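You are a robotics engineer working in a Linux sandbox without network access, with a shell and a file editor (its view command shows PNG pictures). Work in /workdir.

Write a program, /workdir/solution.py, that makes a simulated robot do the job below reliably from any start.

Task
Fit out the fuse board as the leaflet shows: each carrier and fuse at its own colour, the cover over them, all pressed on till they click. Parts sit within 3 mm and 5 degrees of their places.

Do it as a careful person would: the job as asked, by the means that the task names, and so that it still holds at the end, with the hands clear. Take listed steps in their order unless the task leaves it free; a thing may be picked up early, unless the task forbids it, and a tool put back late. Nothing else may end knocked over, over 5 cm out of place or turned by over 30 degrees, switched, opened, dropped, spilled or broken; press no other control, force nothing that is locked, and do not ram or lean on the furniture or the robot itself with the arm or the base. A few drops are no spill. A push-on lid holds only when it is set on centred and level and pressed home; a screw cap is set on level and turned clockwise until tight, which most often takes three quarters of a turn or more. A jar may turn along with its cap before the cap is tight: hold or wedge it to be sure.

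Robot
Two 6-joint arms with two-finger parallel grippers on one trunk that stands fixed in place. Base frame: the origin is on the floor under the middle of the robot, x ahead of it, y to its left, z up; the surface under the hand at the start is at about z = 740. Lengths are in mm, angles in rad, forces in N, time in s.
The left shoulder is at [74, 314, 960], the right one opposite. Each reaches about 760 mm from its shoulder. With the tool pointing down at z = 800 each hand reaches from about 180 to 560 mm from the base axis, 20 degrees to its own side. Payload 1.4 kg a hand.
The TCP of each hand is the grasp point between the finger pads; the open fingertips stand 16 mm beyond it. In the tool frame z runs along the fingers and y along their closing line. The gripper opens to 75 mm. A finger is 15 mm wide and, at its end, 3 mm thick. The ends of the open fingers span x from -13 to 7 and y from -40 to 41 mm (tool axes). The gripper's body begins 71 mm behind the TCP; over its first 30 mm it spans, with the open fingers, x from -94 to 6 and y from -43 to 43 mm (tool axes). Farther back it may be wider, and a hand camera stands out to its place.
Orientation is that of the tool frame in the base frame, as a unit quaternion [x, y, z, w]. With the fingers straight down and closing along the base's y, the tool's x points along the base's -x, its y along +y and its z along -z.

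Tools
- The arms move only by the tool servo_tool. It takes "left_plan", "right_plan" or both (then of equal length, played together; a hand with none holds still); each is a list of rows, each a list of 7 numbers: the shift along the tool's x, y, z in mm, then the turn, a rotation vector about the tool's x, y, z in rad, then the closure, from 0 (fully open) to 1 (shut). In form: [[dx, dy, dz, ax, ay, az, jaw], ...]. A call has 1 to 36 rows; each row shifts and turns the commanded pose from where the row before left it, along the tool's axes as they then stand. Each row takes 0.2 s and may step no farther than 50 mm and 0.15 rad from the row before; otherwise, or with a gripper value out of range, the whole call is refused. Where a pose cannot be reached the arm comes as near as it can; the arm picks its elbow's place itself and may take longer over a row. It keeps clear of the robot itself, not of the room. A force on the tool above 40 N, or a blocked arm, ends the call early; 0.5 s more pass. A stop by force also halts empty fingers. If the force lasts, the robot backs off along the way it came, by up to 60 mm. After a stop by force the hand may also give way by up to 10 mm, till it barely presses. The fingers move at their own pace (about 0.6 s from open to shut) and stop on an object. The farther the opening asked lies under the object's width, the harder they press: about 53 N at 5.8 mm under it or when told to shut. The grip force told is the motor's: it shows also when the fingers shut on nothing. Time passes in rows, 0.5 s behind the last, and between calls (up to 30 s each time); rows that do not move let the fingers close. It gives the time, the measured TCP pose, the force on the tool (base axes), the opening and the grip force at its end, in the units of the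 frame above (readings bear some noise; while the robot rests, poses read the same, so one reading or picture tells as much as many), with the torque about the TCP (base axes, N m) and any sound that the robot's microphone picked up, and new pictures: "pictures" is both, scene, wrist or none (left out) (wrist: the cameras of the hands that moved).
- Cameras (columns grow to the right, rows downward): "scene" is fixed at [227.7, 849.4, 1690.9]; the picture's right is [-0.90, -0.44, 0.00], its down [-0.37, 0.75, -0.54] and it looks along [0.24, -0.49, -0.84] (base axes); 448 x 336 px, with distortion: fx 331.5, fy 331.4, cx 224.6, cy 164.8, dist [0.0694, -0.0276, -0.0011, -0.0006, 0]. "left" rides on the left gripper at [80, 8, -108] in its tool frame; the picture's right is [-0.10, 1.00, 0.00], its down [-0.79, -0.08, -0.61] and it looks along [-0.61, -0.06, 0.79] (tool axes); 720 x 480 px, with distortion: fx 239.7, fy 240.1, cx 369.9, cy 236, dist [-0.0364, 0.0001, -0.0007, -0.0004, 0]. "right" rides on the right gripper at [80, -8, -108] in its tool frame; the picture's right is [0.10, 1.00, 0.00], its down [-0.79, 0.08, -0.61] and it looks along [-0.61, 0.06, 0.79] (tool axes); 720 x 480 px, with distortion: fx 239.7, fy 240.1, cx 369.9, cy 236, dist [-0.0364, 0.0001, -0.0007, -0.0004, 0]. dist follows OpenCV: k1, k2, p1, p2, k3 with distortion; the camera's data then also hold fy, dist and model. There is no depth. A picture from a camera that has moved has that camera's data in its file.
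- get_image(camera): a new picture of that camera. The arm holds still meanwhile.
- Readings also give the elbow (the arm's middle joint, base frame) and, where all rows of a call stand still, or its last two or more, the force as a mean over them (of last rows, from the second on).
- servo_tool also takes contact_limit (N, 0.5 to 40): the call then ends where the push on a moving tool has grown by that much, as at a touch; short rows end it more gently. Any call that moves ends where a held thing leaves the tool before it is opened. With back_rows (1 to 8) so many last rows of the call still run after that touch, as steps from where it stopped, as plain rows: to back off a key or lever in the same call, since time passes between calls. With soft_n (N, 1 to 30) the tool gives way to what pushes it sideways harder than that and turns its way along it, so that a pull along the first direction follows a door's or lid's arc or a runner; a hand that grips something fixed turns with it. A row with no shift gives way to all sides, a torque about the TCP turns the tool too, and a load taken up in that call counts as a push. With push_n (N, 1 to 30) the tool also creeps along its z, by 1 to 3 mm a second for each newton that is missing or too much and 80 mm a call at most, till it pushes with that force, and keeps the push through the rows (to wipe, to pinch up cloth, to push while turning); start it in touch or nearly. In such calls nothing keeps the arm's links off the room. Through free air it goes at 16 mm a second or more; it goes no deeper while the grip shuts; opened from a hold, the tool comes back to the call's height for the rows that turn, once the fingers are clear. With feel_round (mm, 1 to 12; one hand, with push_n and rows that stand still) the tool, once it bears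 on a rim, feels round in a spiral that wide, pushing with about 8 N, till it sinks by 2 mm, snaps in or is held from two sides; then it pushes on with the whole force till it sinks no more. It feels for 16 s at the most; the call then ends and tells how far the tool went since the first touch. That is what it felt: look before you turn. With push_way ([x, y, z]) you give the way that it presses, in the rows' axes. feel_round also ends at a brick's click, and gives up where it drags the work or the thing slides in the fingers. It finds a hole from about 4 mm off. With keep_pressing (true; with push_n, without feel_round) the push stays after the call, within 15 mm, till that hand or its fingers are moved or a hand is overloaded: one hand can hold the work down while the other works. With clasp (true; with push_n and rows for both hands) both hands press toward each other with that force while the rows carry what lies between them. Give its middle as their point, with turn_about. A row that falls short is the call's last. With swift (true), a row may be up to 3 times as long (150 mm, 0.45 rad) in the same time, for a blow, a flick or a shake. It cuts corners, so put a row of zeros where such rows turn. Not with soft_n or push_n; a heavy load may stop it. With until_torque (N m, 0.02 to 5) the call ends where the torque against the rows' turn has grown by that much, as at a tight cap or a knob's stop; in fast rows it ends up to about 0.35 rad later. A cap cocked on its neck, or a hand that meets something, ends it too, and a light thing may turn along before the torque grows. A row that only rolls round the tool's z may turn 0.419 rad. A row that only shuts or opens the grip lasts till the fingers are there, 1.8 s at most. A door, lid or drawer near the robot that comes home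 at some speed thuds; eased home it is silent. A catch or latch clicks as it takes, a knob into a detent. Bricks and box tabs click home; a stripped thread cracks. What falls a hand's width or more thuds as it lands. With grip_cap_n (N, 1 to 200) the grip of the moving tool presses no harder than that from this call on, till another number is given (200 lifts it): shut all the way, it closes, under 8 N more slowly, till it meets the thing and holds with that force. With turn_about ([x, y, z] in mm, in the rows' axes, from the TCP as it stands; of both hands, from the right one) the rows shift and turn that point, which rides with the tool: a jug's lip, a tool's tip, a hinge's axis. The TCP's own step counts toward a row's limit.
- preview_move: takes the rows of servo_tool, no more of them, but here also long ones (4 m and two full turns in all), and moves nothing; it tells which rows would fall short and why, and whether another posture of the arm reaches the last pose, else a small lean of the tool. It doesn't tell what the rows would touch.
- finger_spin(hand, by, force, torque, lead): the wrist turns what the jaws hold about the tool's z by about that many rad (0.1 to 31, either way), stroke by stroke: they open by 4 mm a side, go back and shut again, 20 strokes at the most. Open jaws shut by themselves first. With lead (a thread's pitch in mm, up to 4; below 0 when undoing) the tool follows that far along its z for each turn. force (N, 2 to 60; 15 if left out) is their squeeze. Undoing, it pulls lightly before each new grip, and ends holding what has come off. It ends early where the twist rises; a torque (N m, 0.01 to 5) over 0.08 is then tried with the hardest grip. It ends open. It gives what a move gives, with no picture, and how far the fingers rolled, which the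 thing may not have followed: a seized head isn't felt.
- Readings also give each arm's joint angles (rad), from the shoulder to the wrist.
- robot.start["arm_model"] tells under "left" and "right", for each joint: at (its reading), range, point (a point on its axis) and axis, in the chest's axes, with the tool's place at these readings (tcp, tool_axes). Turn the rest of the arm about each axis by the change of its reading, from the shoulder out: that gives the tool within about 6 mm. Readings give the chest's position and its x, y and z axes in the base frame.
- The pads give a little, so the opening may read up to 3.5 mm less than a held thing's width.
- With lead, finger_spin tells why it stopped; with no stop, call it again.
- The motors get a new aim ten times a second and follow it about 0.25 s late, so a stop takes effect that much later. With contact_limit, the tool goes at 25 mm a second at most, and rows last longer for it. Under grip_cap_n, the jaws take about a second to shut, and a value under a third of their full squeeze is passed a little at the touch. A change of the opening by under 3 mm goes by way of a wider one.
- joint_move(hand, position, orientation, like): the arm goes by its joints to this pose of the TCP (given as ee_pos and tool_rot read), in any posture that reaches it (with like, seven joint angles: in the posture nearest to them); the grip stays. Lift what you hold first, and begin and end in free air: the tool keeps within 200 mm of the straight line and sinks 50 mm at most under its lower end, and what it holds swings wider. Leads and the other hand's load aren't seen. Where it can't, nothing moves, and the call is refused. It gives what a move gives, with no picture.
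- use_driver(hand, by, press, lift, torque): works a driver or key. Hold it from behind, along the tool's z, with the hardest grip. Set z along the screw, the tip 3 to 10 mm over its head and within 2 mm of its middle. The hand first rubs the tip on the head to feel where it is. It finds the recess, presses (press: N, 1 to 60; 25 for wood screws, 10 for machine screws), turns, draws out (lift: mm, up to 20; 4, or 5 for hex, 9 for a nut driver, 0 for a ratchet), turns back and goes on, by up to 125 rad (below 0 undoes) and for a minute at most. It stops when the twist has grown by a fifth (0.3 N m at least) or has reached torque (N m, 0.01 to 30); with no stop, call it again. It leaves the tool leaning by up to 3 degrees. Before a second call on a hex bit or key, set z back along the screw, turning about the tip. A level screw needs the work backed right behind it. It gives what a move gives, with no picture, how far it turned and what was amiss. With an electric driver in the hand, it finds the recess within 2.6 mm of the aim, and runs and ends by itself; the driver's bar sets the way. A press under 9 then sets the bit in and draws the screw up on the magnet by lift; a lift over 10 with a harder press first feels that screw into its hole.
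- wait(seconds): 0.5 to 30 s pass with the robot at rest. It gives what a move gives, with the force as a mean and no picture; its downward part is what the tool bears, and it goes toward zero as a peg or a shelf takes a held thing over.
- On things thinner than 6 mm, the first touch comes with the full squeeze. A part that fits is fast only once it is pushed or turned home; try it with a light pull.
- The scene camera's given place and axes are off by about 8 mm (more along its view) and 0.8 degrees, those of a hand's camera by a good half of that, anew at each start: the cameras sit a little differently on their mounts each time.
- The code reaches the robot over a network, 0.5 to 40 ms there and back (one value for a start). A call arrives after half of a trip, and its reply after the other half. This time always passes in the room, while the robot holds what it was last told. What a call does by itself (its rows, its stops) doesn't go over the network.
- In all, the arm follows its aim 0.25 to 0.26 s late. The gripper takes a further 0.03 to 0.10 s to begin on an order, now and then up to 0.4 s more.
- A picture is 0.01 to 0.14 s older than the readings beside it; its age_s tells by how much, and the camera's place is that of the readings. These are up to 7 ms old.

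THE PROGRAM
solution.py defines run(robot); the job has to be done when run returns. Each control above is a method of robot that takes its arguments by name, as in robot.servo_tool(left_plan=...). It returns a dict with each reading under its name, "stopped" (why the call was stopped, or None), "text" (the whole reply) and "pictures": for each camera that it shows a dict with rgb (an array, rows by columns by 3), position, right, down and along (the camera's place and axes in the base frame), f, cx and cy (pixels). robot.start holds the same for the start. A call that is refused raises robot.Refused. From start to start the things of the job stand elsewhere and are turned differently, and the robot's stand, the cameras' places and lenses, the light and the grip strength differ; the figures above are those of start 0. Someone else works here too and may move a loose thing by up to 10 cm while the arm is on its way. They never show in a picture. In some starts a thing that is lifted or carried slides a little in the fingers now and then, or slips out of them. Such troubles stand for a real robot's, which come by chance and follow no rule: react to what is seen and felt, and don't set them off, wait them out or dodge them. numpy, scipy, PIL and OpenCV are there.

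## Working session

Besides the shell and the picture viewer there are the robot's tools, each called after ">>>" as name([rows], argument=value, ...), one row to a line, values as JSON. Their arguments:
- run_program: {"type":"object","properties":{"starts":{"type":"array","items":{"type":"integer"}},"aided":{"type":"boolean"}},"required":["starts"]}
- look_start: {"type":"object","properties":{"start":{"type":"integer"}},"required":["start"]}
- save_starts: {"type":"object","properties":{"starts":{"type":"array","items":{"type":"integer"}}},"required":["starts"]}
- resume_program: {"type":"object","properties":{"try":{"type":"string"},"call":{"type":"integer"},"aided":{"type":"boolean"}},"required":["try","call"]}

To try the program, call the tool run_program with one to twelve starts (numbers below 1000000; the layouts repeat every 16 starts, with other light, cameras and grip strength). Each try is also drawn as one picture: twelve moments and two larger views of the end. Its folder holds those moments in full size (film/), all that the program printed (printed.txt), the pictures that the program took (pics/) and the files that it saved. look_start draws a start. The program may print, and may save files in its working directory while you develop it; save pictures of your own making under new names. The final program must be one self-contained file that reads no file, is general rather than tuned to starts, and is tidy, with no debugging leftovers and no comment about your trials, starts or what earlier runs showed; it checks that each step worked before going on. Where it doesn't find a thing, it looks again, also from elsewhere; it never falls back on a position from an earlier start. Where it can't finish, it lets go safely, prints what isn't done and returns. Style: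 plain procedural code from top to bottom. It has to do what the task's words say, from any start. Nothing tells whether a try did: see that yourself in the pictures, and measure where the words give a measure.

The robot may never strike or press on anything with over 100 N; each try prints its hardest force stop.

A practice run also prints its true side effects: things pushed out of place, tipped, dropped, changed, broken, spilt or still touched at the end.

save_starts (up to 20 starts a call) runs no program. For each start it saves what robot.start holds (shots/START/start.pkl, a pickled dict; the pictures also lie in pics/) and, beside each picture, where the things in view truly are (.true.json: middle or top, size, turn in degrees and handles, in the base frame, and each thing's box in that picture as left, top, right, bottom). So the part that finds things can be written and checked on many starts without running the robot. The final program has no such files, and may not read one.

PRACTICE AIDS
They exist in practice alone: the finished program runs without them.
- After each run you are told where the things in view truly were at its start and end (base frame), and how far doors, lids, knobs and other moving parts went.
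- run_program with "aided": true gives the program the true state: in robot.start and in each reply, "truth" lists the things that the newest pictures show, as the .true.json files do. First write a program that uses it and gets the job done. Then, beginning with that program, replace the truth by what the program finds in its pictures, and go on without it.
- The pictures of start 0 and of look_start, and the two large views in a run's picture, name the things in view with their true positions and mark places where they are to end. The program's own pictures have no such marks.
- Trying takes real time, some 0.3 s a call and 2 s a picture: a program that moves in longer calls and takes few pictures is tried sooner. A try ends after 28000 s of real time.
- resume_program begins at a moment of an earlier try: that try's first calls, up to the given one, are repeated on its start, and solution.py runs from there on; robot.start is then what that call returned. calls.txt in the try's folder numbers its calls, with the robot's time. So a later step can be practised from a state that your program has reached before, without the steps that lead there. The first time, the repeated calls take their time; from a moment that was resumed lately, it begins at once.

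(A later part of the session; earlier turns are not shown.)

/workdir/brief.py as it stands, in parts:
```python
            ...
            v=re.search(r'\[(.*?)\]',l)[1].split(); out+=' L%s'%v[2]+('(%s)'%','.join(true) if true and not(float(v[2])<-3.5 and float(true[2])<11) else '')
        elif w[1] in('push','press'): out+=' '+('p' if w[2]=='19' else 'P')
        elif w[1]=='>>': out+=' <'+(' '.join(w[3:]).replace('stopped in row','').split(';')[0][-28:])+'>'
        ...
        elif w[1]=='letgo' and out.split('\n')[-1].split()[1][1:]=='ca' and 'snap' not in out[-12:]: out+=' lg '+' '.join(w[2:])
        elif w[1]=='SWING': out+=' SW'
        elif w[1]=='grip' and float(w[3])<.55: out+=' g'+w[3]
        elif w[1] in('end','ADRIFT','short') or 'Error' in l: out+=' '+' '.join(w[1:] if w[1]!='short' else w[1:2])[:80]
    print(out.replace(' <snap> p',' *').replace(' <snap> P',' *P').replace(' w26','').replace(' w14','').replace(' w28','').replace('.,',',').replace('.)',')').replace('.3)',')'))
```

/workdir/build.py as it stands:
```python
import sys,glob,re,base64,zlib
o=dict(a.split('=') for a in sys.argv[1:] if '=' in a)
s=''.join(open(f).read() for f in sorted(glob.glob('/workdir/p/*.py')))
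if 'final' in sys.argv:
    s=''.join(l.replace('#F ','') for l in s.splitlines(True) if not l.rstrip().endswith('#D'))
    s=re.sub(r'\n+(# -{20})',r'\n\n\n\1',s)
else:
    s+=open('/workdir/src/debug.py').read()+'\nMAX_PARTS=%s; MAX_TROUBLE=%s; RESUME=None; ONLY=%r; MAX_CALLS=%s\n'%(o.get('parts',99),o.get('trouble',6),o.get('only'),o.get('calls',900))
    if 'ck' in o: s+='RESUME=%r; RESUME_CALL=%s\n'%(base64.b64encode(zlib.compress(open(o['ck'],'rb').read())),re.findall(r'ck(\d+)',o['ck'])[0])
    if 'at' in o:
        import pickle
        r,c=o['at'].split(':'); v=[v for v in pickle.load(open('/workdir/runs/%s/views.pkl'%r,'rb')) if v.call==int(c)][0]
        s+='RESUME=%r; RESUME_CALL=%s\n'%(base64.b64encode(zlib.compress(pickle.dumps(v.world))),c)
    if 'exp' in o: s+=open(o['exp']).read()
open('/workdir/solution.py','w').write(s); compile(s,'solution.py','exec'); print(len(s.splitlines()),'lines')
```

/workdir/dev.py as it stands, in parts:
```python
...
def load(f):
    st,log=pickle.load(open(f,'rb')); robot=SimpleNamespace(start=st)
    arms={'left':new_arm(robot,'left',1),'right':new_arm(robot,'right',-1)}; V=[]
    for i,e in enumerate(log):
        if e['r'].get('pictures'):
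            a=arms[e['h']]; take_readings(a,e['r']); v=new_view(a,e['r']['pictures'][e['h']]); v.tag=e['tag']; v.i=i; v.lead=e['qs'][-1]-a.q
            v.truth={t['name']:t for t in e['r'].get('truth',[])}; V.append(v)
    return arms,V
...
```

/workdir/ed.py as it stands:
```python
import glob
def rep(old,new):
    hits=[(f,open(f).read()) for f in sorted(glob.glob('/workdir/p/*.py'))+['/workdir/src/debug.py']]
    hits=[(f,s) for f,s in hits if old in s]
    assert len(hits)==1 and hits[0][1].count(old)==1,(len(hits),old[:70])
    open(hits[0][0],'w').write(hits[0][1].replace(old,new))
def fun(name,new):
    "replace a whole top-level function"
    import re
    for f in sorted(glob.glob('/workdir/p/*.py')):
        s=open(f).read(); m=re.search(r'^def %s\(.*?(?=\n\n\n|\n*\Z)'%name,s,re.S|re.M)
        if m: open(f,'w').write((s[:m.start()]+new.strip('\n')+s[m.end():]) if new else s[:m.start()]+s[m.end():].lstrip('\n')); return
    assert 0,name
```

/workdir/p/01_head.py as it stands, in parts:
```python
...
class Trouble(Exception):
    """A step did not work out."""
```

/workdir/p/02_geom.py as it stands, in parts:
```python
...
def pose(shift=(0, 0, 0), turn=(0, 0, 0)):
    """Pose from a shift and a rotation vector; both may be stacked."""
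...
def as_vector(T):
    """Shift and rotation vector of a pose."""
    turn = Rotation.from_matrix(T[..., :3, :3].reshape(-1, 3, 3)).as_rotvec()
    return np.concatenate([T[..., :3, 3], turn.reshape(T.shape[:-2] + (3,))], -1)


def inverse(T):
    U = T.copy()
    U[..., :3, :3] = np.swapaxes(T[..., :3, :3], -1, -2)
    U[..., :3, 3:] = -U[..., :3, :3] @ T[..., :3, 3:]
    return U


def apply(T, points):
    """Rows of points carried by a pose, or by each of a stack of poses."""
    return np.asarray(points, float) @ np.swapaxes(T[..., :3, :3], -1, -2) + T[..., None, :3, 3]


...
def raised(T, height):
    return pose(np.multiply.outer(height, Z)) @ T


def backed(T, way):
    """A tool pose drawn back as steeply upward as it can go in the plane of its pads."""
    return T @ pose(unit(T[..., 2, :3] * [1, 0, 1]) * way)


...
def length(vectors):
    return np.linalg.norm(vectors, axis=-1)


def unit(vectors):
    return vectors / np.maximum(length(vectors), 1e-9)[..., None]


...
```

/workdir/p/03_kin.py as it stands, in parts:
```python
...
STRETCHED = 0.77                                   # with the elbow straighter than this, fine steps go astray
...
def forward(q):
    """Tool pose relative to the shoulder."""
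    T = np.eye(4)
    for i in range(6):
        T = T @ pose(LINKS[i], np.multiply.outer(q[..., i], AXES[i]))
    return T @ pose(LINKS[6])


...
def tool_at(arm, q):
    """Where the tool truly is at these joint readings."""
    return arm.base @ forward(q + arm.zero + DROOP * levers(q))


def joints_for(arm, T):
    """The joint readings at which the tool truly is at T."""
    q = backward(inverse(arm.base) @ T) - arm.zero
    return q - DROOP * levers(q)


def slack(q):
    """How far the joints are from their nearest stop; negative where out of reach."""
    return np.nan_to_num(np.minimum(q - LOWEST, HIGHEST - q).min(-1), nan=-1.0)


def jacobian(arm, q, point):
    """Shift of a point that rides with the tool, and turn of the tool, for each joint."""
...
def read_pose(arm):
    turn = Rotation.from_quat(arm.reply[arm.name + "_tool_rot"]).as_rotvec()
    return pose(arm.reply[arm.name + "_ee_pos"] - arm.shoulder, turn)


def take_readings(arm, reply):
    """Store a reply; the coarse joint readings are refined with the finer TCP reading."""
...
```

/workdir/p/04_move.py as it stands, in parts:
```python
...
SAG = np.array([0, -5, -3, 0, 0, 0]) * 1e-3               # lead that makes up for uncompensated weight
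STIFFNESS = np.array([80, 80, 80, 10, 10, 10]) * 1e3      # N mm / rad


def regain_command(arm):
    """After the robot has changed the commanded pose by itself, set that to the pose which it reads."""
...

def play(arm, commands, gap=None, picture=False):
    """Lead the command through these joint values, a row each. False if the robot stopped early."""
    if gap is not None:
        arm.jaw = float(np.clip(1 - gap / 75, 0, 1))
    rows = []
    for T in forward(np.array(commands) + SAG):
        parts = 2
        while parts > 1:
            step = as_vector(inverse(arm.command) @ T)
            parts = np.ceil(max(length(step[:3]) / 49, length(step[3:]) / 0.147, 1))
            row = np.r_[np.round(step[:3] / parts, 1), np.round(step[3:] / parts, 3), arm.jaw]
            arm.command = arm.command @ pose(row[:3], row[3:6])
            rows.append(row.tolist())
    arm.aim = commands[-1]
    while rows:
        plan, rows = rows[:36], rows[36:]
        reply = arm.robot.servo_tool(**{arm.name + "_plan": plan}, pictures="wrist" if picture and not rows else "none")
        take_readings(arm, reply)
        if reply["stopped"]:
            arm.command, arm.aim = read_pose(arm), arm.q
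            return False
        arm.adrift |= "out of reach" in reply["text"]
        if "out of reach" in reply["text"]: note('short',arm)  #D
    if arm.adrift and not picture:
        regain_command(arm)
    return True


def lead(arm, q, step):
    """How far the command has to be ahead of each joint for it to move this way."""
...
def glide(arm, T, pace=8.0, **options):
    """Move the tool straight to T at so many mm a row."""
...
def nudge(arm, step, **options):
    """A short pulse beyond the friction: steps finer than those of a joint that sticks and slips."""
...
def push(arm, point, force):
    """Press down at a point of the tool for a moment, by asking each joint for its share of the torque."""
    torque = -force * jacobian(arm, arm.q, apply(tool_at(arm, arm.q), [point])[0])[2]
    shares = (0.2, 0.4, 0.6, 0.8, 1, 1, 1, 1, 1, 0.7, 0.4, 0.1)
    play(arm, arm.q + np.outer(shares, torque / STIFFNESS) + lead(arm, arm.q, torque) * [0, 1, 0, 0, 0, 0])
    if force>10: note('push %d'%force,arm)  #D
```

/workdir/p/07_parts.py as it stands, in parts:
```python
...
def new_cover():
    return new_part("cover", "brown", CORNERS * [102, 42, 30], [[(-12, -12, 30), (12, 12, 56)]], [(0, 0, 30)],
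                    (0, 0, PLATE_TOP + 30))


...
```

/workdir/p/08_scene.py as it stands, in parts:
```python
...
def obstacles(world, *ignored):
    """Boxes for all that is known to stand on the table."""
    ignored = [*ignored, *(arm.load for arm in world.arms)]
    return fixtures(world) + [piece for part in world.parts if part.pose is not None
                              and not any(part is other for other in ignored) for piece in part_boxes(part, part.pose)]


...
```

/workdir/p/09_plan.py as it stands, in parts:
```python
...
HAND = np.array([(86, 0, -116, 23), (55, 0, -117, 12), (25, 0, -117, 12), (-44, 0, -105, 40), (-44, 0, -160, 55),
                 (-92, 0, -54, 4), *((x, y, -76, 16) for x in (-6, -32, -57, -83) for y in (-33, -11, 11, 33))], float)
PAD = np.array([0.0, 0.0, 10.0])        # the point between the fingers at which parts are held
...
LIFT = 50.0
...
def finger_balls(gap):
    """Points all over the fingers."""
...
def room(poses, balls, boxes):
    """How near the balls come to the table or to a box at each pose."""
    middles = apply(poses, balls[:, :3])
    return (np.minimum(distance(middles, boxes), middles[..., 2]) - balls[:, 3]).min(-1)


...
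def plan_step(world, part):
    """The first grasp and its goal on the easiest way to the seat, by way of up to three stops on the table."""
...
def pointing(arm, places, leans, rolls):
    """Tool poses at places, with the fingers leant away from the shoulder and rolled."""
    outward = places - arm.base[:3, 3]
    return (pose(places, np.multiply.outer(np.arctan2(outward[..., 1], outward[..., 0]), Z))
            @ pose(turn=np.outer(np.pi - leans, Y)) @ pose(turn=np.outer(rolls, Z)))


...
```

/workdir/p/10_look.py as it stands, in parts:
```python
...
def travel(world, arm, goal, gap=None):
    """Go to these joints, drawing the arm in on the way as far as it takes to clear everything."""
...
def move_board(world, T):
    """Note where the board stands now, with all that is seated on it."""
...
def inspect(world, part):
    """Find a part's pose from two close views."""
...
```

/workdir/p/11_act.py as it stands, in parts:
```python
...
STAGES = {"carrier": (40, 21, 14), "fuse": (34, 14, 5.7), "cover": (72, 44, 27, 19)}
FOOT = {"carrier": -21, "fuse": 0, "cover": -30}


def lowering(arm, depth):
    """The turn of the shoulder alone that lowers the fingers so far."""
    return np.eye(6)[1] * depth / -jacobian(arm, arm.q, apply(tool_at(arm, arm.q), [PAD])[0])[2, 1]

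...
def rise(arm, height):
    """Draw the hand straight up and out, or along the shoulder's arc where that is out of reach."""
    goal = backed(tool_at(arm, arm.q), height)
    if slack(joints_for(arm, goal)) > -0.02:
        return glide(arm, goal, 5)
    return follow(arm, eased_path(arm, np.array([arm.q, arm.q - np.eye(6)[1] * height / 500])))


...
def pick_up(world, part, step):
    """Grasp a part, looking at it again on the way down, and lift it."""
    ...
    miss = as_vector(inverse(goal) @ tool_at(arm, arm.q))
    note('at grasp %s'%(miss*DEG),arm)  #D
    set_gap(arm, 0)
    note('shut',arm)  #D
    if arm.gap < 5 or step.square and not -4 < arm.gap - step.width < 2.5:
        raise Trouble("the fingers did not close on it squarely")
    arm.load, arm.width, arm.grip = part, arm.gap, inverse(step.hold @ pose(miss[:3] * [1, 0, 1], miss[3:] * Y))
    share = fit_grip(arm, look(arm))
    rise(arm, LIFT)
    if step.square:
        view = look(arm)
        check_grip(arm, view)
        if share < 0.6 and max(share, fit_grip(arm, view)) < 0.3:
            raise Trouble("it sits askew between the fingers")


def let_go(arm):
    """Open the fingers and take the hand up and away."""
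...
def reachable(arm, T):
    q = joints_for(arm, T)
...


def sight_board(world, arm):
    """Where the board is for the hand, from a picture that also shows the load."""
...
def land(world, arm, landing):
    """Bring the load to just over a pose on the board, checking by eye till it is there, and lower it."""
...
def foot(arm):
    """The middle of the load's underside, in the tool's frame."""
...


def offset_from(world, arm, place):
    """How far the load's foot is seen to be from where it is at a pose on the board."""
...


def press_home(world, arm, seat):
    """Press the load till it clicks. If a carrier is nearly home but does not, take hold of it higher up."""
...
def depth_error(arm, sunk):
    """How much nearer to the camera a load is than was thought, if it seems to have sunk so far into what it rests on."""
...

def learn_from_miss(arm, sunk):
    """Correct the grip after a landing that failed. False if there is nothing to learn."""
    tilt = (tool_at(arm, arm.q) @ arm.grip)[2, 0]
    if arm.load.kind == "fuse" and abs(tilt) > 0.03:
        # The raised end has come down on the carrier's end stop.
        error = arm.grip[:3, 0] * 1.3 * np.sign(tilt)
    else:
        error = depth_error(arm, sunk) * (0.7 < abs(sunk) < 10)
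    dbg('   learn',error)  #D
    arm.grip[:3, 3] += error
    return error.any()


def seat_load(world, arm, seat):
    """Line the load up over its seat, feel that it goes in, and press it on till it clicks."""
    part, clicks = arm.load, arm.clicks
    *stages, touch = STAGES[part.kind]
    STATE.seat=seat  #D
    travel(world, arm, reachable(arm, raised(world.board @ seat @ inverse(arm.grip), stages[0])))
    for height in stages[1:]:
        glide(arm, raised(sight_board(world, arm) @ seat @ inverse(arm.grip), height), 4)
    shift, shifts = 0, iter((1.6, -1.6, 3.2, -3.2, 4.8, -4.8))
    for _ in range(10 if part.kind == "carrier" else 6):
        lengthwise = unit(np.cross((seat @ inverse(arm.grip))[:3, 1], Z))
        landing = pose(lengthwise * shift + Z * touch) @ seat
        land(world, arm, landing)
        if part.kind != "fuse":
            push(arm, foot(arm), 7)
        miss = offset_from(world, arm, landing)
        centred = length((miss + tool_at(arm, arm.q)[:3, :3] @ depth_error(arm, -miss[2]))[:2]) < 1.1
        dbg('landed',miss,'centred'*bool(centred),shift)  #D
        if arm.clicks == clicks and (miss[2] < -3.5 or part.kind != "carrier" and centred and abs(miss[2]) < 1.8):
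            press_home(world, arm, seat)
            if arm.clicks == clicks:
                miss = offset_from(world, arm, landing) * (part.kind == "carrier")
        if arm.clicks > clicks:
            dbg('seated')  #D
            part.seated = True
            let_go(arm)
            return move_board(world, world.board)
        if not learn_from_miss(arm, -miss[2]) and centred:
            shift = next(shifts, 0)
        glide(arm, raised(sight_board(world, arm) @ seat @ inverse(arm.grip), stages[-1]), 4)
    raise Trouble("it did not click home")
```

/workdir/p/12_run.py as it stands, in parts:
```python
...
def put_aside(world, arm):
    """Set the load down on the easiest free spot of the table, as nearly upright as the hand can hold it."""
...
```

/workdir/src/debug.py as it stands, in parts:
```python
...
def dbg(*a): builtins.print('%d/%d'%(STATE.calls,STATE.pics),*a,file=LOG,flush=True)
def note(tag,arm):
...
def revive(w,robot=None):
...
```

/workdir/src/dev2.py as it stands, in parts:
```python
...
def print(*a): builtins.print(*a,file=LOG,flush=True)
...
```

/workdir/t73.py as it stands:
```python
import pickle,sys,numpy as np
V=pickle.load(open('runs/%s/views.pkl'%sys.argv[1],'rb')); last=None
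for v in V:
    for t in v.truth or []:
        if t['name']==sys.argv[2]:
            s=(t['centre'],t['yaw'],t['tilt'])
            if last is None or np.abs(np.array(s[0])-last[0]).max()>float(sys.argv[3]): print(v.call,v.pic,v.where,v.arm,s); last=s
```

```bash
cd /workdir; python3 t73.py 042_start117 'slate fuse board' 1; cat > e10.py <<'E'
from ed import *
fun('play','''
def play(arm, commands, gap=None, picture=False):
    """Lead the command through these joint values, a row each. False if the robot stopped early."""
    if gap is not None:
        arm.jaw = float(np.clip(1 - gap / 75, 0, 1))
    rows, sag, arm.aim = [], SAG, commands[-1]
    if arm.load:
        middle = (tool_at(arm, arm.aim) @ arm.grip)[:3, 3]
        sag = SAG + WEIGHT[arm.load.kind] * jacobian(arm, arm.aim, middle)[2] / STIFFNESS
    for T in forward(np.array(commands) + sag):
        parts = 2
        while parts > 1:
            step = as_vector(inverse(arm.command) @ T)
            parts = np.ceil(max(length(step[:3]) / 49, length(step[3:]) / 0.147, 1))
            row = np.r_[np.round(step[:3] / parts, 1), np.round(step[3:] / parts, 3), arm.jaw]
            arm.command = arm.command @ pose(row[:3], row[3:6])
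            rows.append(row.tolist())
    while rows:
        plan, rows = rows[:36], rows[36:]
        reply = arm.robot.servo_tool(**{arm.name + "_plan": plan}, pictures="wrist" if picture and not rows else "none")
        take_readings(arm, reply)
        arm.adrift |= bool(reply["stopped"]) or "out of reach" in reply["text"]
        if "out of reach" in reply["text"]: note('short',arm)  #D
        if reply["stopped"]:
            arm.command, arm.aim, rows = read_pose(arm), arm.q, []
    if arm.adrift and not picture:
        regain_command(arm)
    return not reply["stopped"]
''')
rep('''STIFFNESS = np.array([80, 80, 80, 10, 10, 10]) * 1e3      # N mm / rad
''','''STIFFNESS = np.array([80, 80, 80, 10, 10, 10]) * 1e3      # N mm / rad
WEIGHT = {"carrier": 0.0, "fuse": 0.0, "cover": 0.0}      # N
''')
E
python3 e10.py; cat > src/x_weight.py <<'E'

def updown(world,arm,T,tag):
    for n in range(2):
        out=[]
        for h in (40,20,0,20):
            g=raised(T,h); glide(arm,g,4); out.append((joints_for(arm,g)-arm.q)*1000)
            dbg(tag,h,(tool_at(arm,arm.q)-g)[:3,3],out[-1],arm.reply[arm.name+'_wrist_force'])
        dbg(tag,'MEAN',np.mean(out,0),'per N',1000*jacobian(arm,arm.q,(tool_at(arm,arm.q)@arm.grip)[:3,3])[2]/STIFFNESS)
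def fit_out(world,kind):
    part=world.parts[-1]; inspect(world,part); step=plan_step(world,part); arm=step.arm
    T=raised(part.pose@step.variant@step.hold,50)
    travel(world,arm,joints_for(arm,T),50); updown(world,arm,T,'empty')
    pick_up(world,part,step); updown(world,arm,T,'w0')
    WEIGHT['cover']=1.5; updown(world,arm,T,'w1.5')
    raise KeyboardInterrupt
E
python3 build.py ck=runs/042_start117/ck569.pkl exp=src/x_weight.py 2>&1 | tail -1; ls runs/042_start117/ck*; ls runs/042_start113/ck*
```

```text
4 1 look_around left ([552.0, 182.0, 758.0], -42.0, 0)
640 208 look_around left ([547.0, 172.0, 758.0], -47.0, 0)
FileNotFoundError: [Errno 2] No such file or directory: 'runs/042_start117/ck569.pkl'
runs/042_start117/ck100.pkl
runs/042_start117/ck128.pkl
runs/042_start117/ck159.pkl
runs/042_start117/ck188.pkl
runs/042_start117/ck213.pkl
runs/042_start117/ck239.pkl
runs/042_start117/ck290.pkl
runs/042_start117/ck324.pkl
runs/042_start117/ck348.pkl
runs/042_start117/ck38.pkl
runs/042_start117/ck394.pkl
runs/042_start117/ck427.pkl
runs/042_start117/ck451.pkl
runs/042_start117/ck491.pkl
runs/042_start117/ck537.pkl
runs/042_start117/ck564.pkl
runs/042_start117/ck654.pkl
runs/042_start113/ck103.pkl
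runs/042_start113/ck223.pkl
runs/042_start113/ck255.pkl
runs/042_start113/ck300.pkl
runs/042_start113/ck330.pkl
runs/042_start113/ck34.pkl
runs/042_start113/ck392.pkl
runs/042_start113/ck420.pkl
runs/042_start113/ck447.pkl
runs/042_start113/ck70.pkl
```

```bash
cd /workdir; sed -i 's/T=raised(part.pose@step.variant@step.hold,50)/T=raised(part.pose@step.variant@step.hold,20); arm.grip=inverse(step.hold)/' src/x_weight.py; python3 build.py exp=src/x_weight.py 2>&1 | tail -1
```

```text
1737 lines
```

>>> run_program(starts=[9,8], aided=true)

```text
start 9: the program ran to its end; ended at 218 s after 80 calls; force stops 0; side effects: fb cover is still touched; picture: runs/044_start9/film.png
truly, at the start (base frame, mm): slate fuse board middle [391.0, 194.0, 758.0], turned 46.0 degrees; green fuse carrier middle [493.0, 464.0, 769.0], turned -107.0 degrees; green fuse middle [258.0, -54.0, 747.0], turned -79.0 degrees; yellow fuse carrier middle [445.0, 599.0, 753.0], turned -176.0 degrees; yellow fuse middle [268.0, -223.0, 747.0], turned 98.0 degrees; red fuse carrier middle [476.0, 406.0, 769.0], turned -107.0 degrees; red fuse middle [240.0, 2.0, 747.0], turned 175.0 degrees; blue fuse carrier middle [510.0, 521.0, 769.0], turned -107.0 degrees; blue fuse middle [267.0, -157.0, 747.0], turned -149.0 degrees; clear fuse cover middle [467.0, -133.0, 783.0], turned -90.0 degrees; fuse holder middle [365.0, -80.0, 747.0], turned -90.0 degrees; carrier holder middle [502.0, 492.0, 751.0], turned -107.0 degrees
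truly, at the end (base frame, mm): slate fuse board middle [391.0, 194.0, 758.0], turned 46.0 degrees; green fuse carrier middle [493.0, 464.0, 769.0], turned -107.0 degrees; green fuse middle [258.0, -54.0, 747.0], turned -79.0 degrees; yellow fuse carrier middle [445.0, 599.0, 753.0], turned -176.0 degrees; yellow fuse middle [268.0, -223.0, 747.0], turned 98.0 degrees; red fuse carrier middle [476.0, 406.0, 769.0], turned -107.0 degrees; red fuse middle [240.0, 2.0, 747.0], turned 175.0 degrees; blue fuse carrier middle [510.0, 521.0, 769.0], turned -107.0 degrees; blue fuse middle [267.0, -157.0, 747.0], turned -149.0 degrees; clear fuse cover middle [462.0, -133.0, 820.0], turned -90.0 degrees; fuse holder middle [365.0, -80.0, 747.0], turned -90.0 degrees; leaflet middle [728.0, 101.0, 873.0], turned -109.0 degrees

start 8: the program ran to its end; ended at 202 s after 77 calls; force stops 0; side effects: fb cover is still touched; picture: runs/044_start8/film.png
truly, at the start (base frame, mm): slate fuse board middle [477.0, 240.0, 758.0], turned -116.0 degrees; green fuse carrier middle [377.0, 486.0, 769.0], turned -97.0 degrees; green fuse middle [365.0, -5.0, 757.0], turned -90.0 degrees; yellow fuse carrier middle [516.0, 558.0, 761.0], turned -76.0 degrees; yellow fuse middle [262.0, -114.0, 747.0], turned 53.0 degrees; red fuse carrier middle [370.0, 426.0, 769.0], turned -97.0 degrees; red fuse middle [270.0, 145.0, 747.0], turned -102.0 degrees; blue fuse carrier middle [385.0, 545.0, 769.0], turned -97.0 degrees; blue fuse middle [275.0, 61.0, 747.0], turned 45.0 degrees; clear fuse cover middle [510.0, -34.0, 783.0], turned -72.0 degrees; fuse holder middle [365.0, -30.0, 747.0], turned -90.0 degrees; carrier holder middle [381.0, 515.0,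 751.0], turned -97.0 degrees
truly, at the end (base frame, mm): slate fuse board middle [477.0, 240.0, 758.0], turned -116.0 degrees; green fuse carrier middle [377.0, 486.0, 769.0], turned -97.0 degrees; green fuse middle [365.0, -5.0, 757.0], turned -90.0 degrees; yellow fuse carrier middle [516.0, 558.0, 761.0], turned -76.0 degrees; red fuse carrier middle [370.0, 426.0, 769.0], turned -97.0 degrees; red fuse middle [270.0, 145.0, 747.0], turned -102.0 degrees; blue fuse carrier middle [385.0, 545.0, 769.0], turned -97.0 degrees; blue fuse middle [275.0, 61.0, 747.0], turned 45.0 degrees; clear fuse cover middle [507.0, -33.0, 819.0], turned -71.0 degrees; fuse holder middle [365.0, -30.0, 747.0], turned -90.0 degrees; leaflet middle [765.0, 321.0, 873.0], turned -94.0 degrees
```

```bash
cd /workdir; grep -h "MEAN\|rror\|==" runs/044*/dev.txt | cut -c1-200; grep -h " w0 \| w1.5 " runs/044_start9/dev.txt | cut -c1-150
```

```text
44/18 empty MEAN [-0.7 -0.9 -1.9  0.2 -0.6  1.3] per N [ 0.1 -6.8 -3.9 -6.3 -0.6  0. ]
48/18 empty MEAN [-0.9 -1.5 -1.7 -1.7 -0.6  1.3] per N [ 0.1 -6.8 -4.  -6.4 -0.6  0. ]
65/23 w0 MEAN [ -0.3 -11.7 -16.3  -5.7  -0.8  -2. ] per N [ 0.1 -6.7 -3.8 -5.4 -0.6  0.1]
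69/23 w0 MEAN [ -0.8 -14.8  -1.4 -14.3  -1.3  -1.9] per N [ 0.1 -6.7 -3.9 -5.7 -0.6  0.1]
73/23 w1.5 MEAN [-1.  -5.3  0.4 -2.5 -1.1 -2. ] per N [ 0.1 -6.8 -3.9 -6.2 -0.6  0. ]
77/23 w1.5 MEAN [-0.4 -5.5 -2.1 -2.2 -0.6 -1. ] per N [ 0.1 -6.7 -3.9 -6.  -0.6  0.1]
48/21 empty MEAN [-0.5  2.6 -4.   3.2  0.   2.1] per N [-0.  -5.2 -3.5 -3.6 -0.4  0.1]
52/21 empty MEAN [-0.1  2.3 -2.5  2.3 -0.1  1.3] per N [-0.  -5.3 -3.5 -3.6 -0.4  0.1]
68/26 w0 MEAN [-1.3 -9.2 -5.  -8.  -0.   0.6] per N [-0.  -5.2 -3.4 -2.8 -0.4  0.1]
72/26 w0 MEAN [ -0.1 -12.5  -1.5  -9.7   0.7   0.6] per N [-0.  -5.2 -3.4 -2.6 -0.4  0.1]
76/26 w1.5 MEAN [-0.1 -5.2  3.6 -5.8  0.2  0.7] per N [-0.  -5.2 -3.5 -3.4 -0.4  0.1]
80/26 w1.5 MEAN [-0.6 -5.4  3.1 -6.3 -0.1  0.1] per N [-0.  -5.2 -3.4 -3.3 -0.4  0.1]
65/26 w0 40 [-5.2 -0.4 -8.1] [ -3.6 -13.6  -8.3  -6.1   0.7   0.6] [-1.5, -1.9, -5.6]
66/26 w0 20 [-3.2 -1.7 -3.6] [ 0.4 -5.7 -3.5 -8.2 -0.5  0.4] [2.6, 0.8, 1.5]
67/26 w0 0 [-3.3 -1.  -3.4] [ -0.5  -7.8   0.6 -11.4   1.1   0.6] [-1.1, 0.0, -0.6]
68/26 w0 20 [-5.  -1.5 -6.6] [-1.7 -9.8 -8.6 -6.6 -1.3  0.6] [0.3, 0.0, -4.2]
68/26 w0 MEAN [-1.3 -9.2 -5.  -8.  -0.   0.6] per N [-0.  -5.2 -3.4 -2.8 -0.4  0.1]
69/26 w0 40 [-4.1 -2.5 -7.7] [  2.6 -13.   -7.9  -5.9   2.6   0.6] [4.2, 2.2, -4.2]
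70/26 w0 20 [-3.1  0.1 -3.6] [ -3.6 -10.9   5.2 -14.2  -1.3   0.6] [0.1, -0.6, 0.6]
71/26 w0 0 [-2.4 -1.4 -4.1] [ 1.2 -9.5  0.1 -7.2  1.2  0.6] [3.9, 2.2, 0.2]
72/26 w0 20 [-5.1 -1.8 -8.2] [ -0.6 -16.8  -3.3 -11.4   0.3   0.8] [2.9, 0.7, -4.1]
72/26 w0 MEAN [ -0.1 -12.5  -1.5  -9.7   0.7   0.6] per N [-0.  -5.2 -3.4 -2.6 -0.4  0.1]
73/26 w1.5 40 [-1.7 -0.3 -3.3] [-0.7 -7.6  0.1 -4.6  0.3  0.7] [4.0, 1.3, -3.8]
74/26 w1.5 20 [-0.2  0.2 -0. ] [ -0.3  -6.2  10.7 -11.7   1.    0.6] [1.7, 1.1, 0.1]
75/26 w1.5 0 [ 0.2  0.5 -0.1] [-1.4 -3.9  6.4 -5.1 -1.3  0.7] [3.7, 1.4, 0.5]
76/26 w1.5 20 [-1.2 -1.2 -2. ] [ 1.8 -3.  -2.7 -1.6  0.9  0.6] [4.1, 2.0, -4.6]
76/26 w1.5 MEAN [-0.1 -5.2  3.6 -5.8  0.2  0.7] per N [-0.  -5.2 -3.5 -3.4 -0.4  0.1]
77/26 w1.5 40 [-1.7  0.1 -2.2] [-1.4 -7.1  3.7 -8.7  0.6  0.6] [2.5, 1.0, -5.6]
78/26 w1.5 20 [-1.5 -0.2 -1.2] [-1.3 -3.4  1.4 -6.3 -1.4 -1.3] [-1.3, -0.7, -0.2]
79/26 w1.5 0 [ 0.1  0.3 -0. ] [-0.8 -4.7  8.2 -7.9 -0.8  0.6] [3.7, 1.0, -0.1]
80/26 w1.5 20 [-1.3 -0.9 -3. ] [ 1.2 -6.4 -1.  -2.3  1.2  0.5] [4.1, 2.2, -4.5]
80/26 w1.5 MEAN [-0.6 -5.4  3.1 -6.3 -0.1  0.1] per N [-0.  -5.2 -3.4 -3.3 -0.4  0.1]
```

```bash
cd /workdir; cat > e11.py <<'E'
from ed import *
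rep('{"carrier": 0.0, "fuse": 0.0, "cover": 0.0}      # N','{"carrier": 0.4, "fuse": 0.15, "cover": 2.0}     # N')
fun('settle','''
def settle(arm, T, point, tolerance, span=30, height=None, rounds=6):
    """Nudge until a point of the tool is within tolerance of where it is at T, with little twist.

    height is the weight of a miss in height; left out, the tool may stay somewhat too high but hardly too low.
    """
    for _ in range(rounds):
        now = tool_at(arm, arm.q)
        place = apply(now, [point])[0]
        miss, rates = np.r_[apply(T, [point])[0] - place, as_vector(T @ inverse(now))[3:]], jacobian(arm, arm.q, place)
        weights = np.diag([1, 1, height or (0.28 if miss[2] > 0 else 0.14), span / 2, span / 2, span])
        weights[:2, 2] = -rates[:2, 1] / rates[2, 1]
        miss, rates = weights @ miss, weights @ rates
        if length(miss) < tolerance or arm.q[2] < STRETCHED:
            return True
        choices = []
        for used in itertools.product((0, 1), repeat=6):
            step = np.linalg.lstsq(rates * used, miss, rcond=None)[0] * used
            scatter = (np.array([1.5, 2.5, 2.5, 1.2, 1.2, 1.5]) / 1000 + 0.15 * abs(step)) * used
            choices.append((np.square(miss - rates @ step).sum() + np.square(rates * scatter).sum(), step))
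        nudge(arm, min(choices[1:], key=lambda choice: choice[0])[1])
    if rounds > 4 and length(miss) > 2 * tolerance:
        dbg('   REGAIN',miss)  #D
        regain_command(arm)
        arm.stickiness /= 2
    return False
''')
fun('learn_from_miss','''
def learn_from_miss(arm, sunk):
    """Correct the grip after a landing that failed. False if there is nothing to learn."""
    if arm.load.kind == "fuse" and abs(slopes(arm)[0]) > 0.03:
        # The raised end has come down on the carrier's end stop.
        error = arm.grip[:3, 0] * 1.3 * np.sign(slopes(arm)[0])
    else:
        error = depth_error(arm, sunk) * (0.7 < abs(sunk) < 10)
    dbg('   learn',error)  #D
    arm.grip[:3, 3] += error
    return error.any()


def slopes(arm):
    """How steeply the load rises along and across."""
    return (tool_at(arm, arm.q) @ arm.grip)[2, :2]


def try_seat(world, arm, seat, shift):
    """Land the load so far beside its seat, and press it on if it has gone in.

    Gives how much lower than foreseen it came to rest, and whether it landed where it was meant to.
    """
    part, clicks = arm.load, arm.clicks
    landing = pose(shift + Z * STAGES[part.kind][-1]) @ seat
    land(world, arm, landing)
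    if part.kind != "fuse":
        push(arm, foot(arm), 7)
    if arm.clicks > clicks:
        return 0, True
    miss = offset_from(world, arm, landing)
    sunk, centred = -miss[2], length((miss + tool_at(arm, arm.q)[:3, :3] @ depth_error(arm, -miss[2]))[:2]) < 1.1
    dbg('landed',miss,'centred'*bool(centred),shift,slopes(arm)*57.3)  #D
    if part.kind == "carrier":
        entered = sunk > 3.5
        if not entered:
            push(arm, foot(arm), 17)
            entered = arm.clicks > clicks or offset_from(world, arm, landing)[2] < miss[2] - 1.8
    elif part.kind == "fuse":
        entered = sunk > 3.5 or centred and abs(sunk) < 1.8
    else:
        entered = sunk - abs(slopes(arm)) @ part.half[:2] > 2 or centred and abs(sunk) < 1.8
    if entered:
        press_home(world, arm, seat)
    return sunk * (not entered), centred
''')
fun('seat_load','''
def seat_load(world, arm, seat):
    """Line the load up over its seat and press it on till it clicks, seeking about where it will not go in."""
    part, clicks = arm.load, arm.clicks
    first, *stages, touch = STAGES[part.kind]
    STATE.seat=seat  #D
    travel(world, arm, reachable(arm, raised(world.board @ seat @ inverse(arm.grip), first)))
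    across = unit((seat @ inverse(arm.grip))[:3, 1] * [1, 1, 0])
    shifts = itertools.cycle(SEARCH[part.kind] @ np.array([np.cross(across, Z), across]))
    shift = next(shifts)
    for _ in range(8):
        for height in stages:
            glide(arm, raised(sight_board(world, arm) @ seat @ inverse(arm.grip), height), 4)
        sunk, centred = try_seat(world, arm, seat, shift)
        if arm.clicks > clicks:
            dbg('seated')  #D
            part.seated = True
            let_go(arm)
            return move_board(world, world.board)
        if not learn_from_miss(arm, sunk) and centred:
            shift = next(shifts)
        stages = stages[-1:]
        rise(arm, seat[2, 3] + touch + 14 - (tool_at(arm, arm.q) @ arm.grip)[2, 3])
    raise Trouble("it did not click home")
''')
rep('''FOOT = {"carrier": -21, "fuse": 0, "cover": -30}
''','''FOOT = {"carrier": -21, "fuse": 0, "cover": -30}
# Where to try next, along and across the pads, when a part will not go in where it is seen to fit.
SEARCH = {"carrier": [(0, 0), (1.6, 0), (-1.6, 0), (3.2, 0), (-3.2, 0), (0, 1.5), (0, -1.5)],
          "fuse": [(0, 0), (1.6, 0), (-1.6, 0), (3.2, 0), (-3.2, 0)],
          "cover": [(0, 0), (1.2, 0), (-1.2, 0), (0, 1.2), (0, -1.2)]}
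''')
rep('''            rise(arm, LIFT)
            put_aside(world, arm)''','''            rise(arm, max(STAGES[arm.load.kind][0] + 10, LIFT))
            put_aside(world, arm)''')
E
python3 e11.py; sed -i "s/'p' if w\[2\]=='19' else 'P'/{'17':'q','19':'p'}.get(w[2],'P')/; s/elif w\[1\]=='SWING': out+=' SW'/elif w[1]=='REGAIN': out+=' RG'/" brief.py; sed -i "s/.replace(' <snap> P',' \*P')/.replace(' <snap> P',' *P').replace(' <snap> q',' *q')/" brief.py; python3 build.py ck=runs/042_start125/ck112.pkl only=carrier trouble=3 2>&1 | tail -1; ls runs/042_start125/ck* runs/042_start122/ck* runs/042_start123/ck* runs/042_start121/ck* runs/042_start115/ck* | tr '\n' ' '
```

```text
1759 lines
runs/042_start115/ck102.pkl runs/042_start115/ck126.pkl runs/042_start115/ck151.pkl runs/042_start115/ck175.pkl runs/042_start115/ck200.pkl runs/042_start115/ck35.pkl runs/042_start121/ck102.pkl runs/042_start121/ck35.pkl runs/042_start121/ck577.pkl runs/042_start121/ck610.pkl runs/042_start121/ck668.pkl runs/042_start121/ck72.pkl runs/042_start122/ck103.pkl runs/042_start122/ck157.pkl runs/042_start122/ck190.pkl runs/042_start122/ck245.pkl runs/042_start122/ck305.pkl runs/042_start122/ck36.pkl runs/042_start122/ck498.pkl runs/042_start122/ck567.pkl runs/042_start122/ck63.pkl runs/042_start122/ck630.pkl runs/042_start123/ck133.pkl runs/042_start123/ck164.pkl runs/042_start123/ck212.pkl runs/042_start123/ck36.pkl runs/042_start123/ck67.pkl runs/042_start123/ck710.pkl runs/042_start123/ck98.pkl runs/042_start125/ck112.pkl runs/042_start125/ck268.pkl runs/042_start125/ck36.pkl runs/042_start125/ck508.pkl runs/042_start125/ck564.pkl runs/042_start125/ck626.pkl 
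```

```bash
cd /workdir; cat dev.py; python3 build.py >/dev/null; cat > t74.py <<'E'
from dev import *
w=revive(pickle.load(open('runs/042_start115/ck151.pkl','rb')))
p=w.parts[1]; arm=w.arms[0]; print(as_vector(p.pose),p.tumbled,arm.base[:3,3],arm.zero*57.3,as_vector(arm.base)[3:]*57.3)
print([ (T[:3,3],h) for T,h in w.leaflet])
for x in (-32,-26,26,32):
  for h in (0,5,10):
    ch=np.array(list(itertools.product(np.arange(0.6,1.5,0.04),np.arange(-2,2.01,0.1))))
    place=apply(p.pose,[(x,0,0)])[0]+h*Z
    P=pointing(arm,place,*ch.T)@pose(-PAD); q=joints_for(arm,P)
    a=slack(q)>0; b=slack(joints_for(arm,backed(P,LIFT)))>-0.02; c=abs(P[:,2,1])<.75; d=room(P,HAND,obstacles(w))>0; e=room(P,finger_balls(47),obstacles(w))>-1;  f=room(P,finger_balls(47),obstacles(w,p))>-1
    print(x,h,length((place-arm.base[:3,3])[:2]).round(),a.sum(),(a&b).sum(),(a&b&d).sum(),(a&b&d&c).sum(),(a&b&d&c&f).sum(),(a&b&d&c&e).sum(),(a&d&e).sum(), np.round(ch[a&b&d&c][:3],2).tolist())
E
python3 t74.py; python3 t58.py 3 10 11 9 5 13
```

```text
import glob,pickle,sys,os
for f in sorted(glob.glob('/workdir/p/0*.py'))+sorted(glob.glob('/workdir/p/1*.py')): exec(compile(open(f).read(),f,'exec'))
np.set_printoptions(suppress=True,precision=2,linewidth=220)
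LOGS=sorted(glob.glob('runs/022*/log.pkl')+glob.glob('runs/014*/log.pkl'),key=lambda f:int(f.split('start')[1].split('/')[0]))
def load(f):
    st,log=pickle.load(open(f,'rb')); robot=SimpleNamespace(start=st)
    arms={'left':new_arm(robot,'left',1),'right':new_arm(robot,'right',-1)}; V=[]
    for i,e in enumerate(log):
        if e['r'].get('pictures'):
            a=arms[e['h']]; take_readings(a,e['r']); v=new_view(a,e['r']['pictures'][e['h']]); v.tag=e['tag']; v.i=i; v.lead=e['qs'][-1]-a.q
            v.truth={t['name']:t for t in e['r'].get('truth',[])}; V.append(v)
    return arms,V
def sheet(ims,cols,name='v/a.png'):
    ims=list(ims)
    while len(ims)%cols: ims.append(ims[0]*0)
    cv2.imwrite(name,np.vstack([np.hstack(ims[i:i+cols]) for i in range(0,len(ims),cols)])[...,::-1])
def crop(v,c,r,size=360,pts=(),text='',img=None):
    s=size/(2*r); M=np.array([[s,0,size/2-s*c[0]],[0,s,size/2-s*c[1]]]); im=cv2.warpAffine(np.uint8(np.clip(v.rgb,0,255)) if img is None else img,M,(size,size),flags=cv2.INTER_CUBIC)
    for P,col in zip(pts,[(255,0,255),(0,255,255),(255,255,255)]):
        for u in np.reshape(P,(-1,2)): cv2.circle(im,tuple(np.int32((M@np.r_[u,1])*8)),8,col,-1,cv2.LINE_AA,3)
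    cv2.putText(im,text,(3,13),0,.45,(255,0,255),1); return im
def ready(f):
    "calibrated views; truth mapped into the calibrated frame"
    arms,V=load(f); c='cal/'+f.split('/')[1]+'.pkl'; os.makedirs('cal',exist_ok=True); w=SimpleNamespace(arms=list(arms.values()))
    for a in w.arms:
        calibrate_camera(a,[v for v in V if v.tag=='survey' and v.arm is a])
        for v in V:
            if v.arm is a and v.tag!='survey': v.rgb*=a.balance
    if not os.path.exists(c):
        W=[]
        for v in V:
            v.camera=tool_at(v.arm,v.q)@v.arm.mount
            if v.tag in('survey','board'):
                fit=search_board(v)
                if fit: v.board=inverse(v.camera)@fit.pose; v.spread=fit.spread; W.append(v)
        calibrate(w,W); print(f,len(W),np.sqrt((w.misses[28:]**2).mean()).round(2),[(a.zero*1000).round() for a in w.arms])
        pickle.dump((w.board,[(a.base,a.zero,a.mount) for a in w.arms]),open(c,'wb'))
    w.board,A=pickle.load(open(c,'rb'))
    for a,(b,z,m) in zip(w.arms,A): a.base,a.zero,a.mount=b,z,m
    t=[v.truth['slate fuse board'] for v in V if 'slate fuse board' in v.truth][0]
    w.G=w.board@inverse(pose([*t['centre'][:2],0],Z*np.radians(t['yaw']))@pose(Y*9.5))
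    for v in V:
        v.camera=tool_at(v.arm,v.q)@v.arm.mount; v.clear=None
        v.true={n:w.G@pose(np.array(t['centre'])-740*Z,Z*np.radians(t['yaw'])) for n,t in v.truth.items()}
    return w,V
def tname(p): return 'clear fuse cover' if p.kind=='cover' else p.colour+(' fuse carrier' if p.kind=='carrier' else ' fuse')
def scene(f):
    w,V=ready(f); U=[v for v in V if v.tag in('survey',)]; w.holders=[]; w.table=find_table(U); w.leaflet=find_leaflet(w.arms,U); find_holders(w,U)
    w.parts=[*map(new_carrier,range(4)),*map(new_fuse,range(4)),new_cover()]
    return w,V,U
def dbg(*a): print(*a)
DEG=np.array([1,1,1,57.3,57.3,57.3])
def views_of(run):
    run=glob.glob('/workdir/runs/'+run)[0]; V=pickle.load(open(run+'/views.pkl','rb')); files=[f for f in sorted(glob.glob(run+'/pics/*.png')) if not os.path.basename(f).startswith('000')]
    for v in V: v.file=files[v.pic-1+len(files)-V[-1].pic]
    return {v.pic:v for v in V}
def open_view(v):
    if v.rgb is not None: return v
    w=v.world; parts=[*map(new_carrier,range(4)),*map(new_fuse,range(4)),new_cover()]
    for p,s in zip(parts,w.parts): vars(p).update(vars(s))
    w.parts=parts
    for a in w.arms: a.load=None if a.load is None else parts[a.load]
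    v.arm=[a for a in w.arms if a.name==v.arm][0]; v.rgb=cv2.imread(v.file)[...,::-1]*v.arm.balance; v.true={t['name']:t for t in v.truth or []}
    return v
def outline_px(v,p,T): return project(v,apply(T,part_outline(p,(inverse(T)@v.camera)[:3,3])[0]))
if os.path.exists('/workdir/v/a.png'): os.remove('/workdir/v/a.png')
3 g:L54(16.4) y:L32!0.65(8.1)PINCH[26.    6.    1.12  0.95] r:L36(8.9) b:L36~(9.9) g:L42>38(13.4) y:R12(12.7)L30(9.9) r:L30(7.9) b:R18(9.0)L24(6.2) b:R42(15.9)L42(10.3) 14
10 b:L36(8.1)L18e(3.1) r:L6(0.7) y:L32!0.73(7.9)PINCH[26.    6.    1.12  0.95] g:L6(0.5) b:L12(1.5) r:L6(0.7) y:R12(3.5)L12(0.6) g:L5(0.5) b:L48(6.4)L18(0.6) 14
11 b:L18(1.0) g:L12(0.5) r:L12(0.5) y:L42e!0.81(14.0)L-36>54e(5.7)L12(0.6) b:L12(0.6) g:L24!0.83(3.1) r:L12(0.5) y:L12(0.5) b:L66!0.75(14.5) 11
9 b:L18(0.6) r:L12(0.5) y:L48>-42e(5.8) g:L12(0.6) b:L12(0.8) r:L12(0.7) y:R-12(3.5) g:L-6(0.8) b:R18(3.9)L18(0.6) 12
13 g:L42e(12.5) y:L-30>-36~!0.83(11.4) r:L24(2.3) b:L-42>48e(14.9)L-6e(10.0)L48>-42e(8.1)L18(0.7) g:R18(8.8)L-18(6.1) y:L24(4.4) r:L18(1.1) b:R12(3.7)L18(0.7) b:R60(16.6) 16
5 b:L36e(9.0) r:L24e!0.85(4.6) y:L12e!0.74(13.0)R-36>54e(5.8)L18(0.7) g:L18(0.7) b:R18(7.0)L6(4.3) r:L18(2.1) y:R6(3.4)L18(0.7) g:L24(2.1) b:R48(7.3)L18(1.0) 27Traceback (most recent call last):
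  File "/workdir/t74.py", line 2, in <module>
    w=revive(pickle.load(open('runs/042_start115/ck151.pkl','rb')))
      ^^^^^^
NameError: name 'revive' is not defined
```

```bash
cd /workdir; cat >> dev.py <<'E'
def revive(w):
    parts=[*map(new_carrier,range(4)),*map(new_fuse,range(4)),new_cover()]
    for p,s in zip(parts,w.parts): vars(p).update(vars(s))
    w.parts=parts
    for a in w.arms: a.load=None if a.load is None else parts[a.load]
    return w
E
python3 t74.py; ls runs/042_start115/film | head -20
```

```text
[737.92 655.98  13.     1.57   0.04   0.03] False [ 50.45 299.88 216.75] [ 0.   -0.94 -0.1  -3.96  1.24 -0.88] [-0.06 -0.47  0.07]
[(array([874.45, 238.23, 120.83]), array([ 31.5, 230. , 150. ])), (array([916.05, 236.05,  70.  ]), array([ 65., 230.,  70.]))]
-32 0 745.0 406 406 34 0 0 0 0 []
-32 5 745.0 416 416 64 0 0 0 0 []
-32 10 745.0 425 425 96 4 0 0 0 [[0.96, -2.0], [0.96, 2.0], [1.16, -0.9]]
-26 0 751.0 331 331 12 0 0 0 0 []
-26 5 751.0 351 351 36 0 0 0 0 []
-26 10 751.0 362 362 63 0 0 0 0 []
26 0 798.0 0 0 0 0 0 0 0 []
26 5 798.0 0 0 0 0 0 0 0 []
26 10 798.0 0 0 0 0 0 0 0 []
32 0 803.0 0 0 0 0 0 0 0 []
32 5 803.0 0 0 0 0 0 0 0 []
32 10 803.0 0 0 0 0 0 0 0 []
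00_0s.png
01_30s.png
02_54s.png
03_82s.png
04_123s.png
05_153s.png
06_185s.png
07_232s.png
08_309s.png
09_394s.png
10_482s.png
11_584s.png
```

View /workdir/runs/042_start115/film.png

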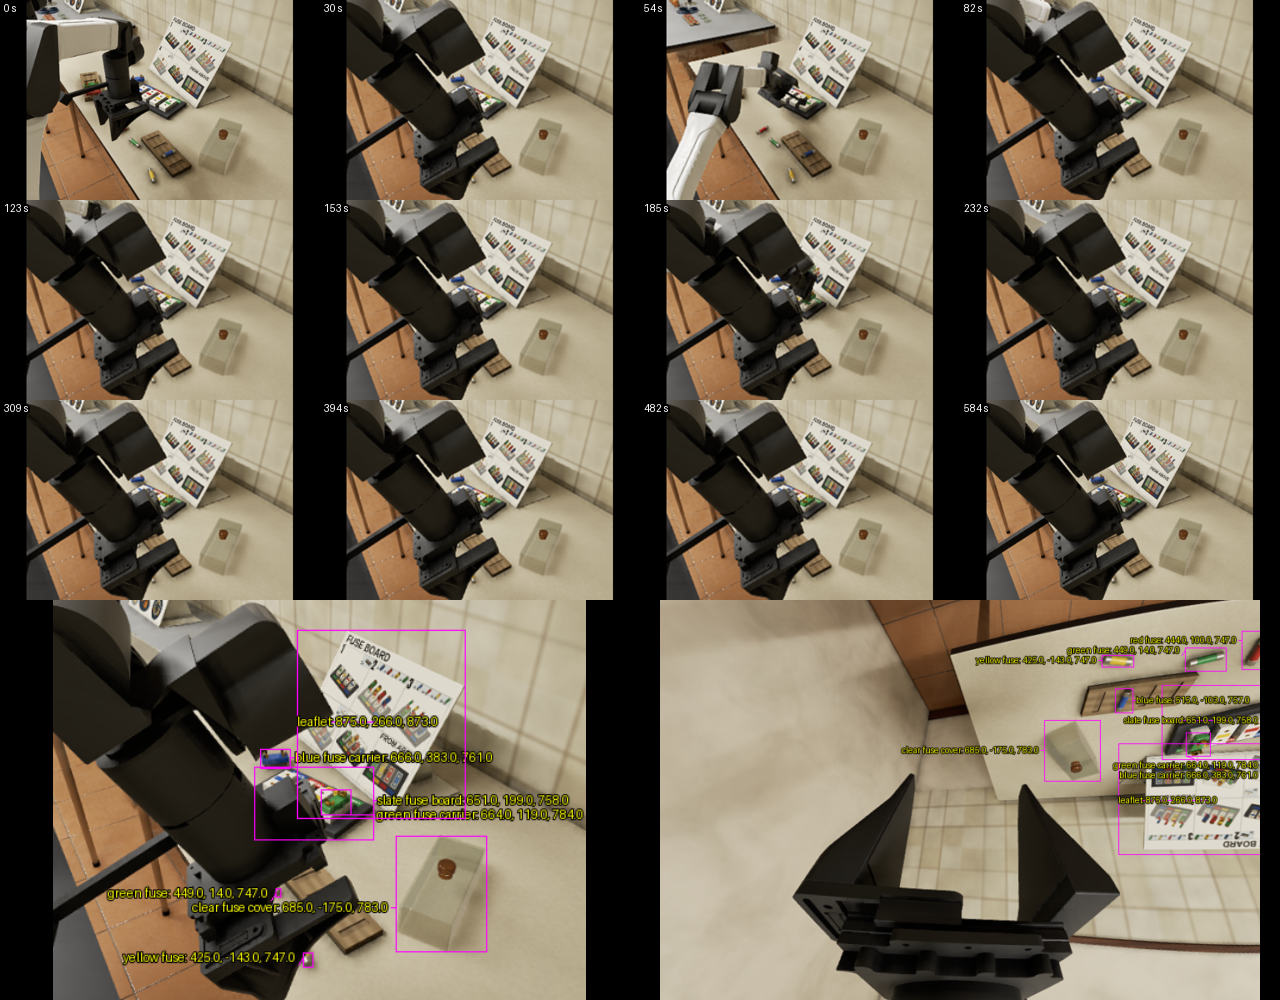

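```bash
cd /workdir; python3 build.py trouble=4 calls=850
```

```text
1758 lines
```

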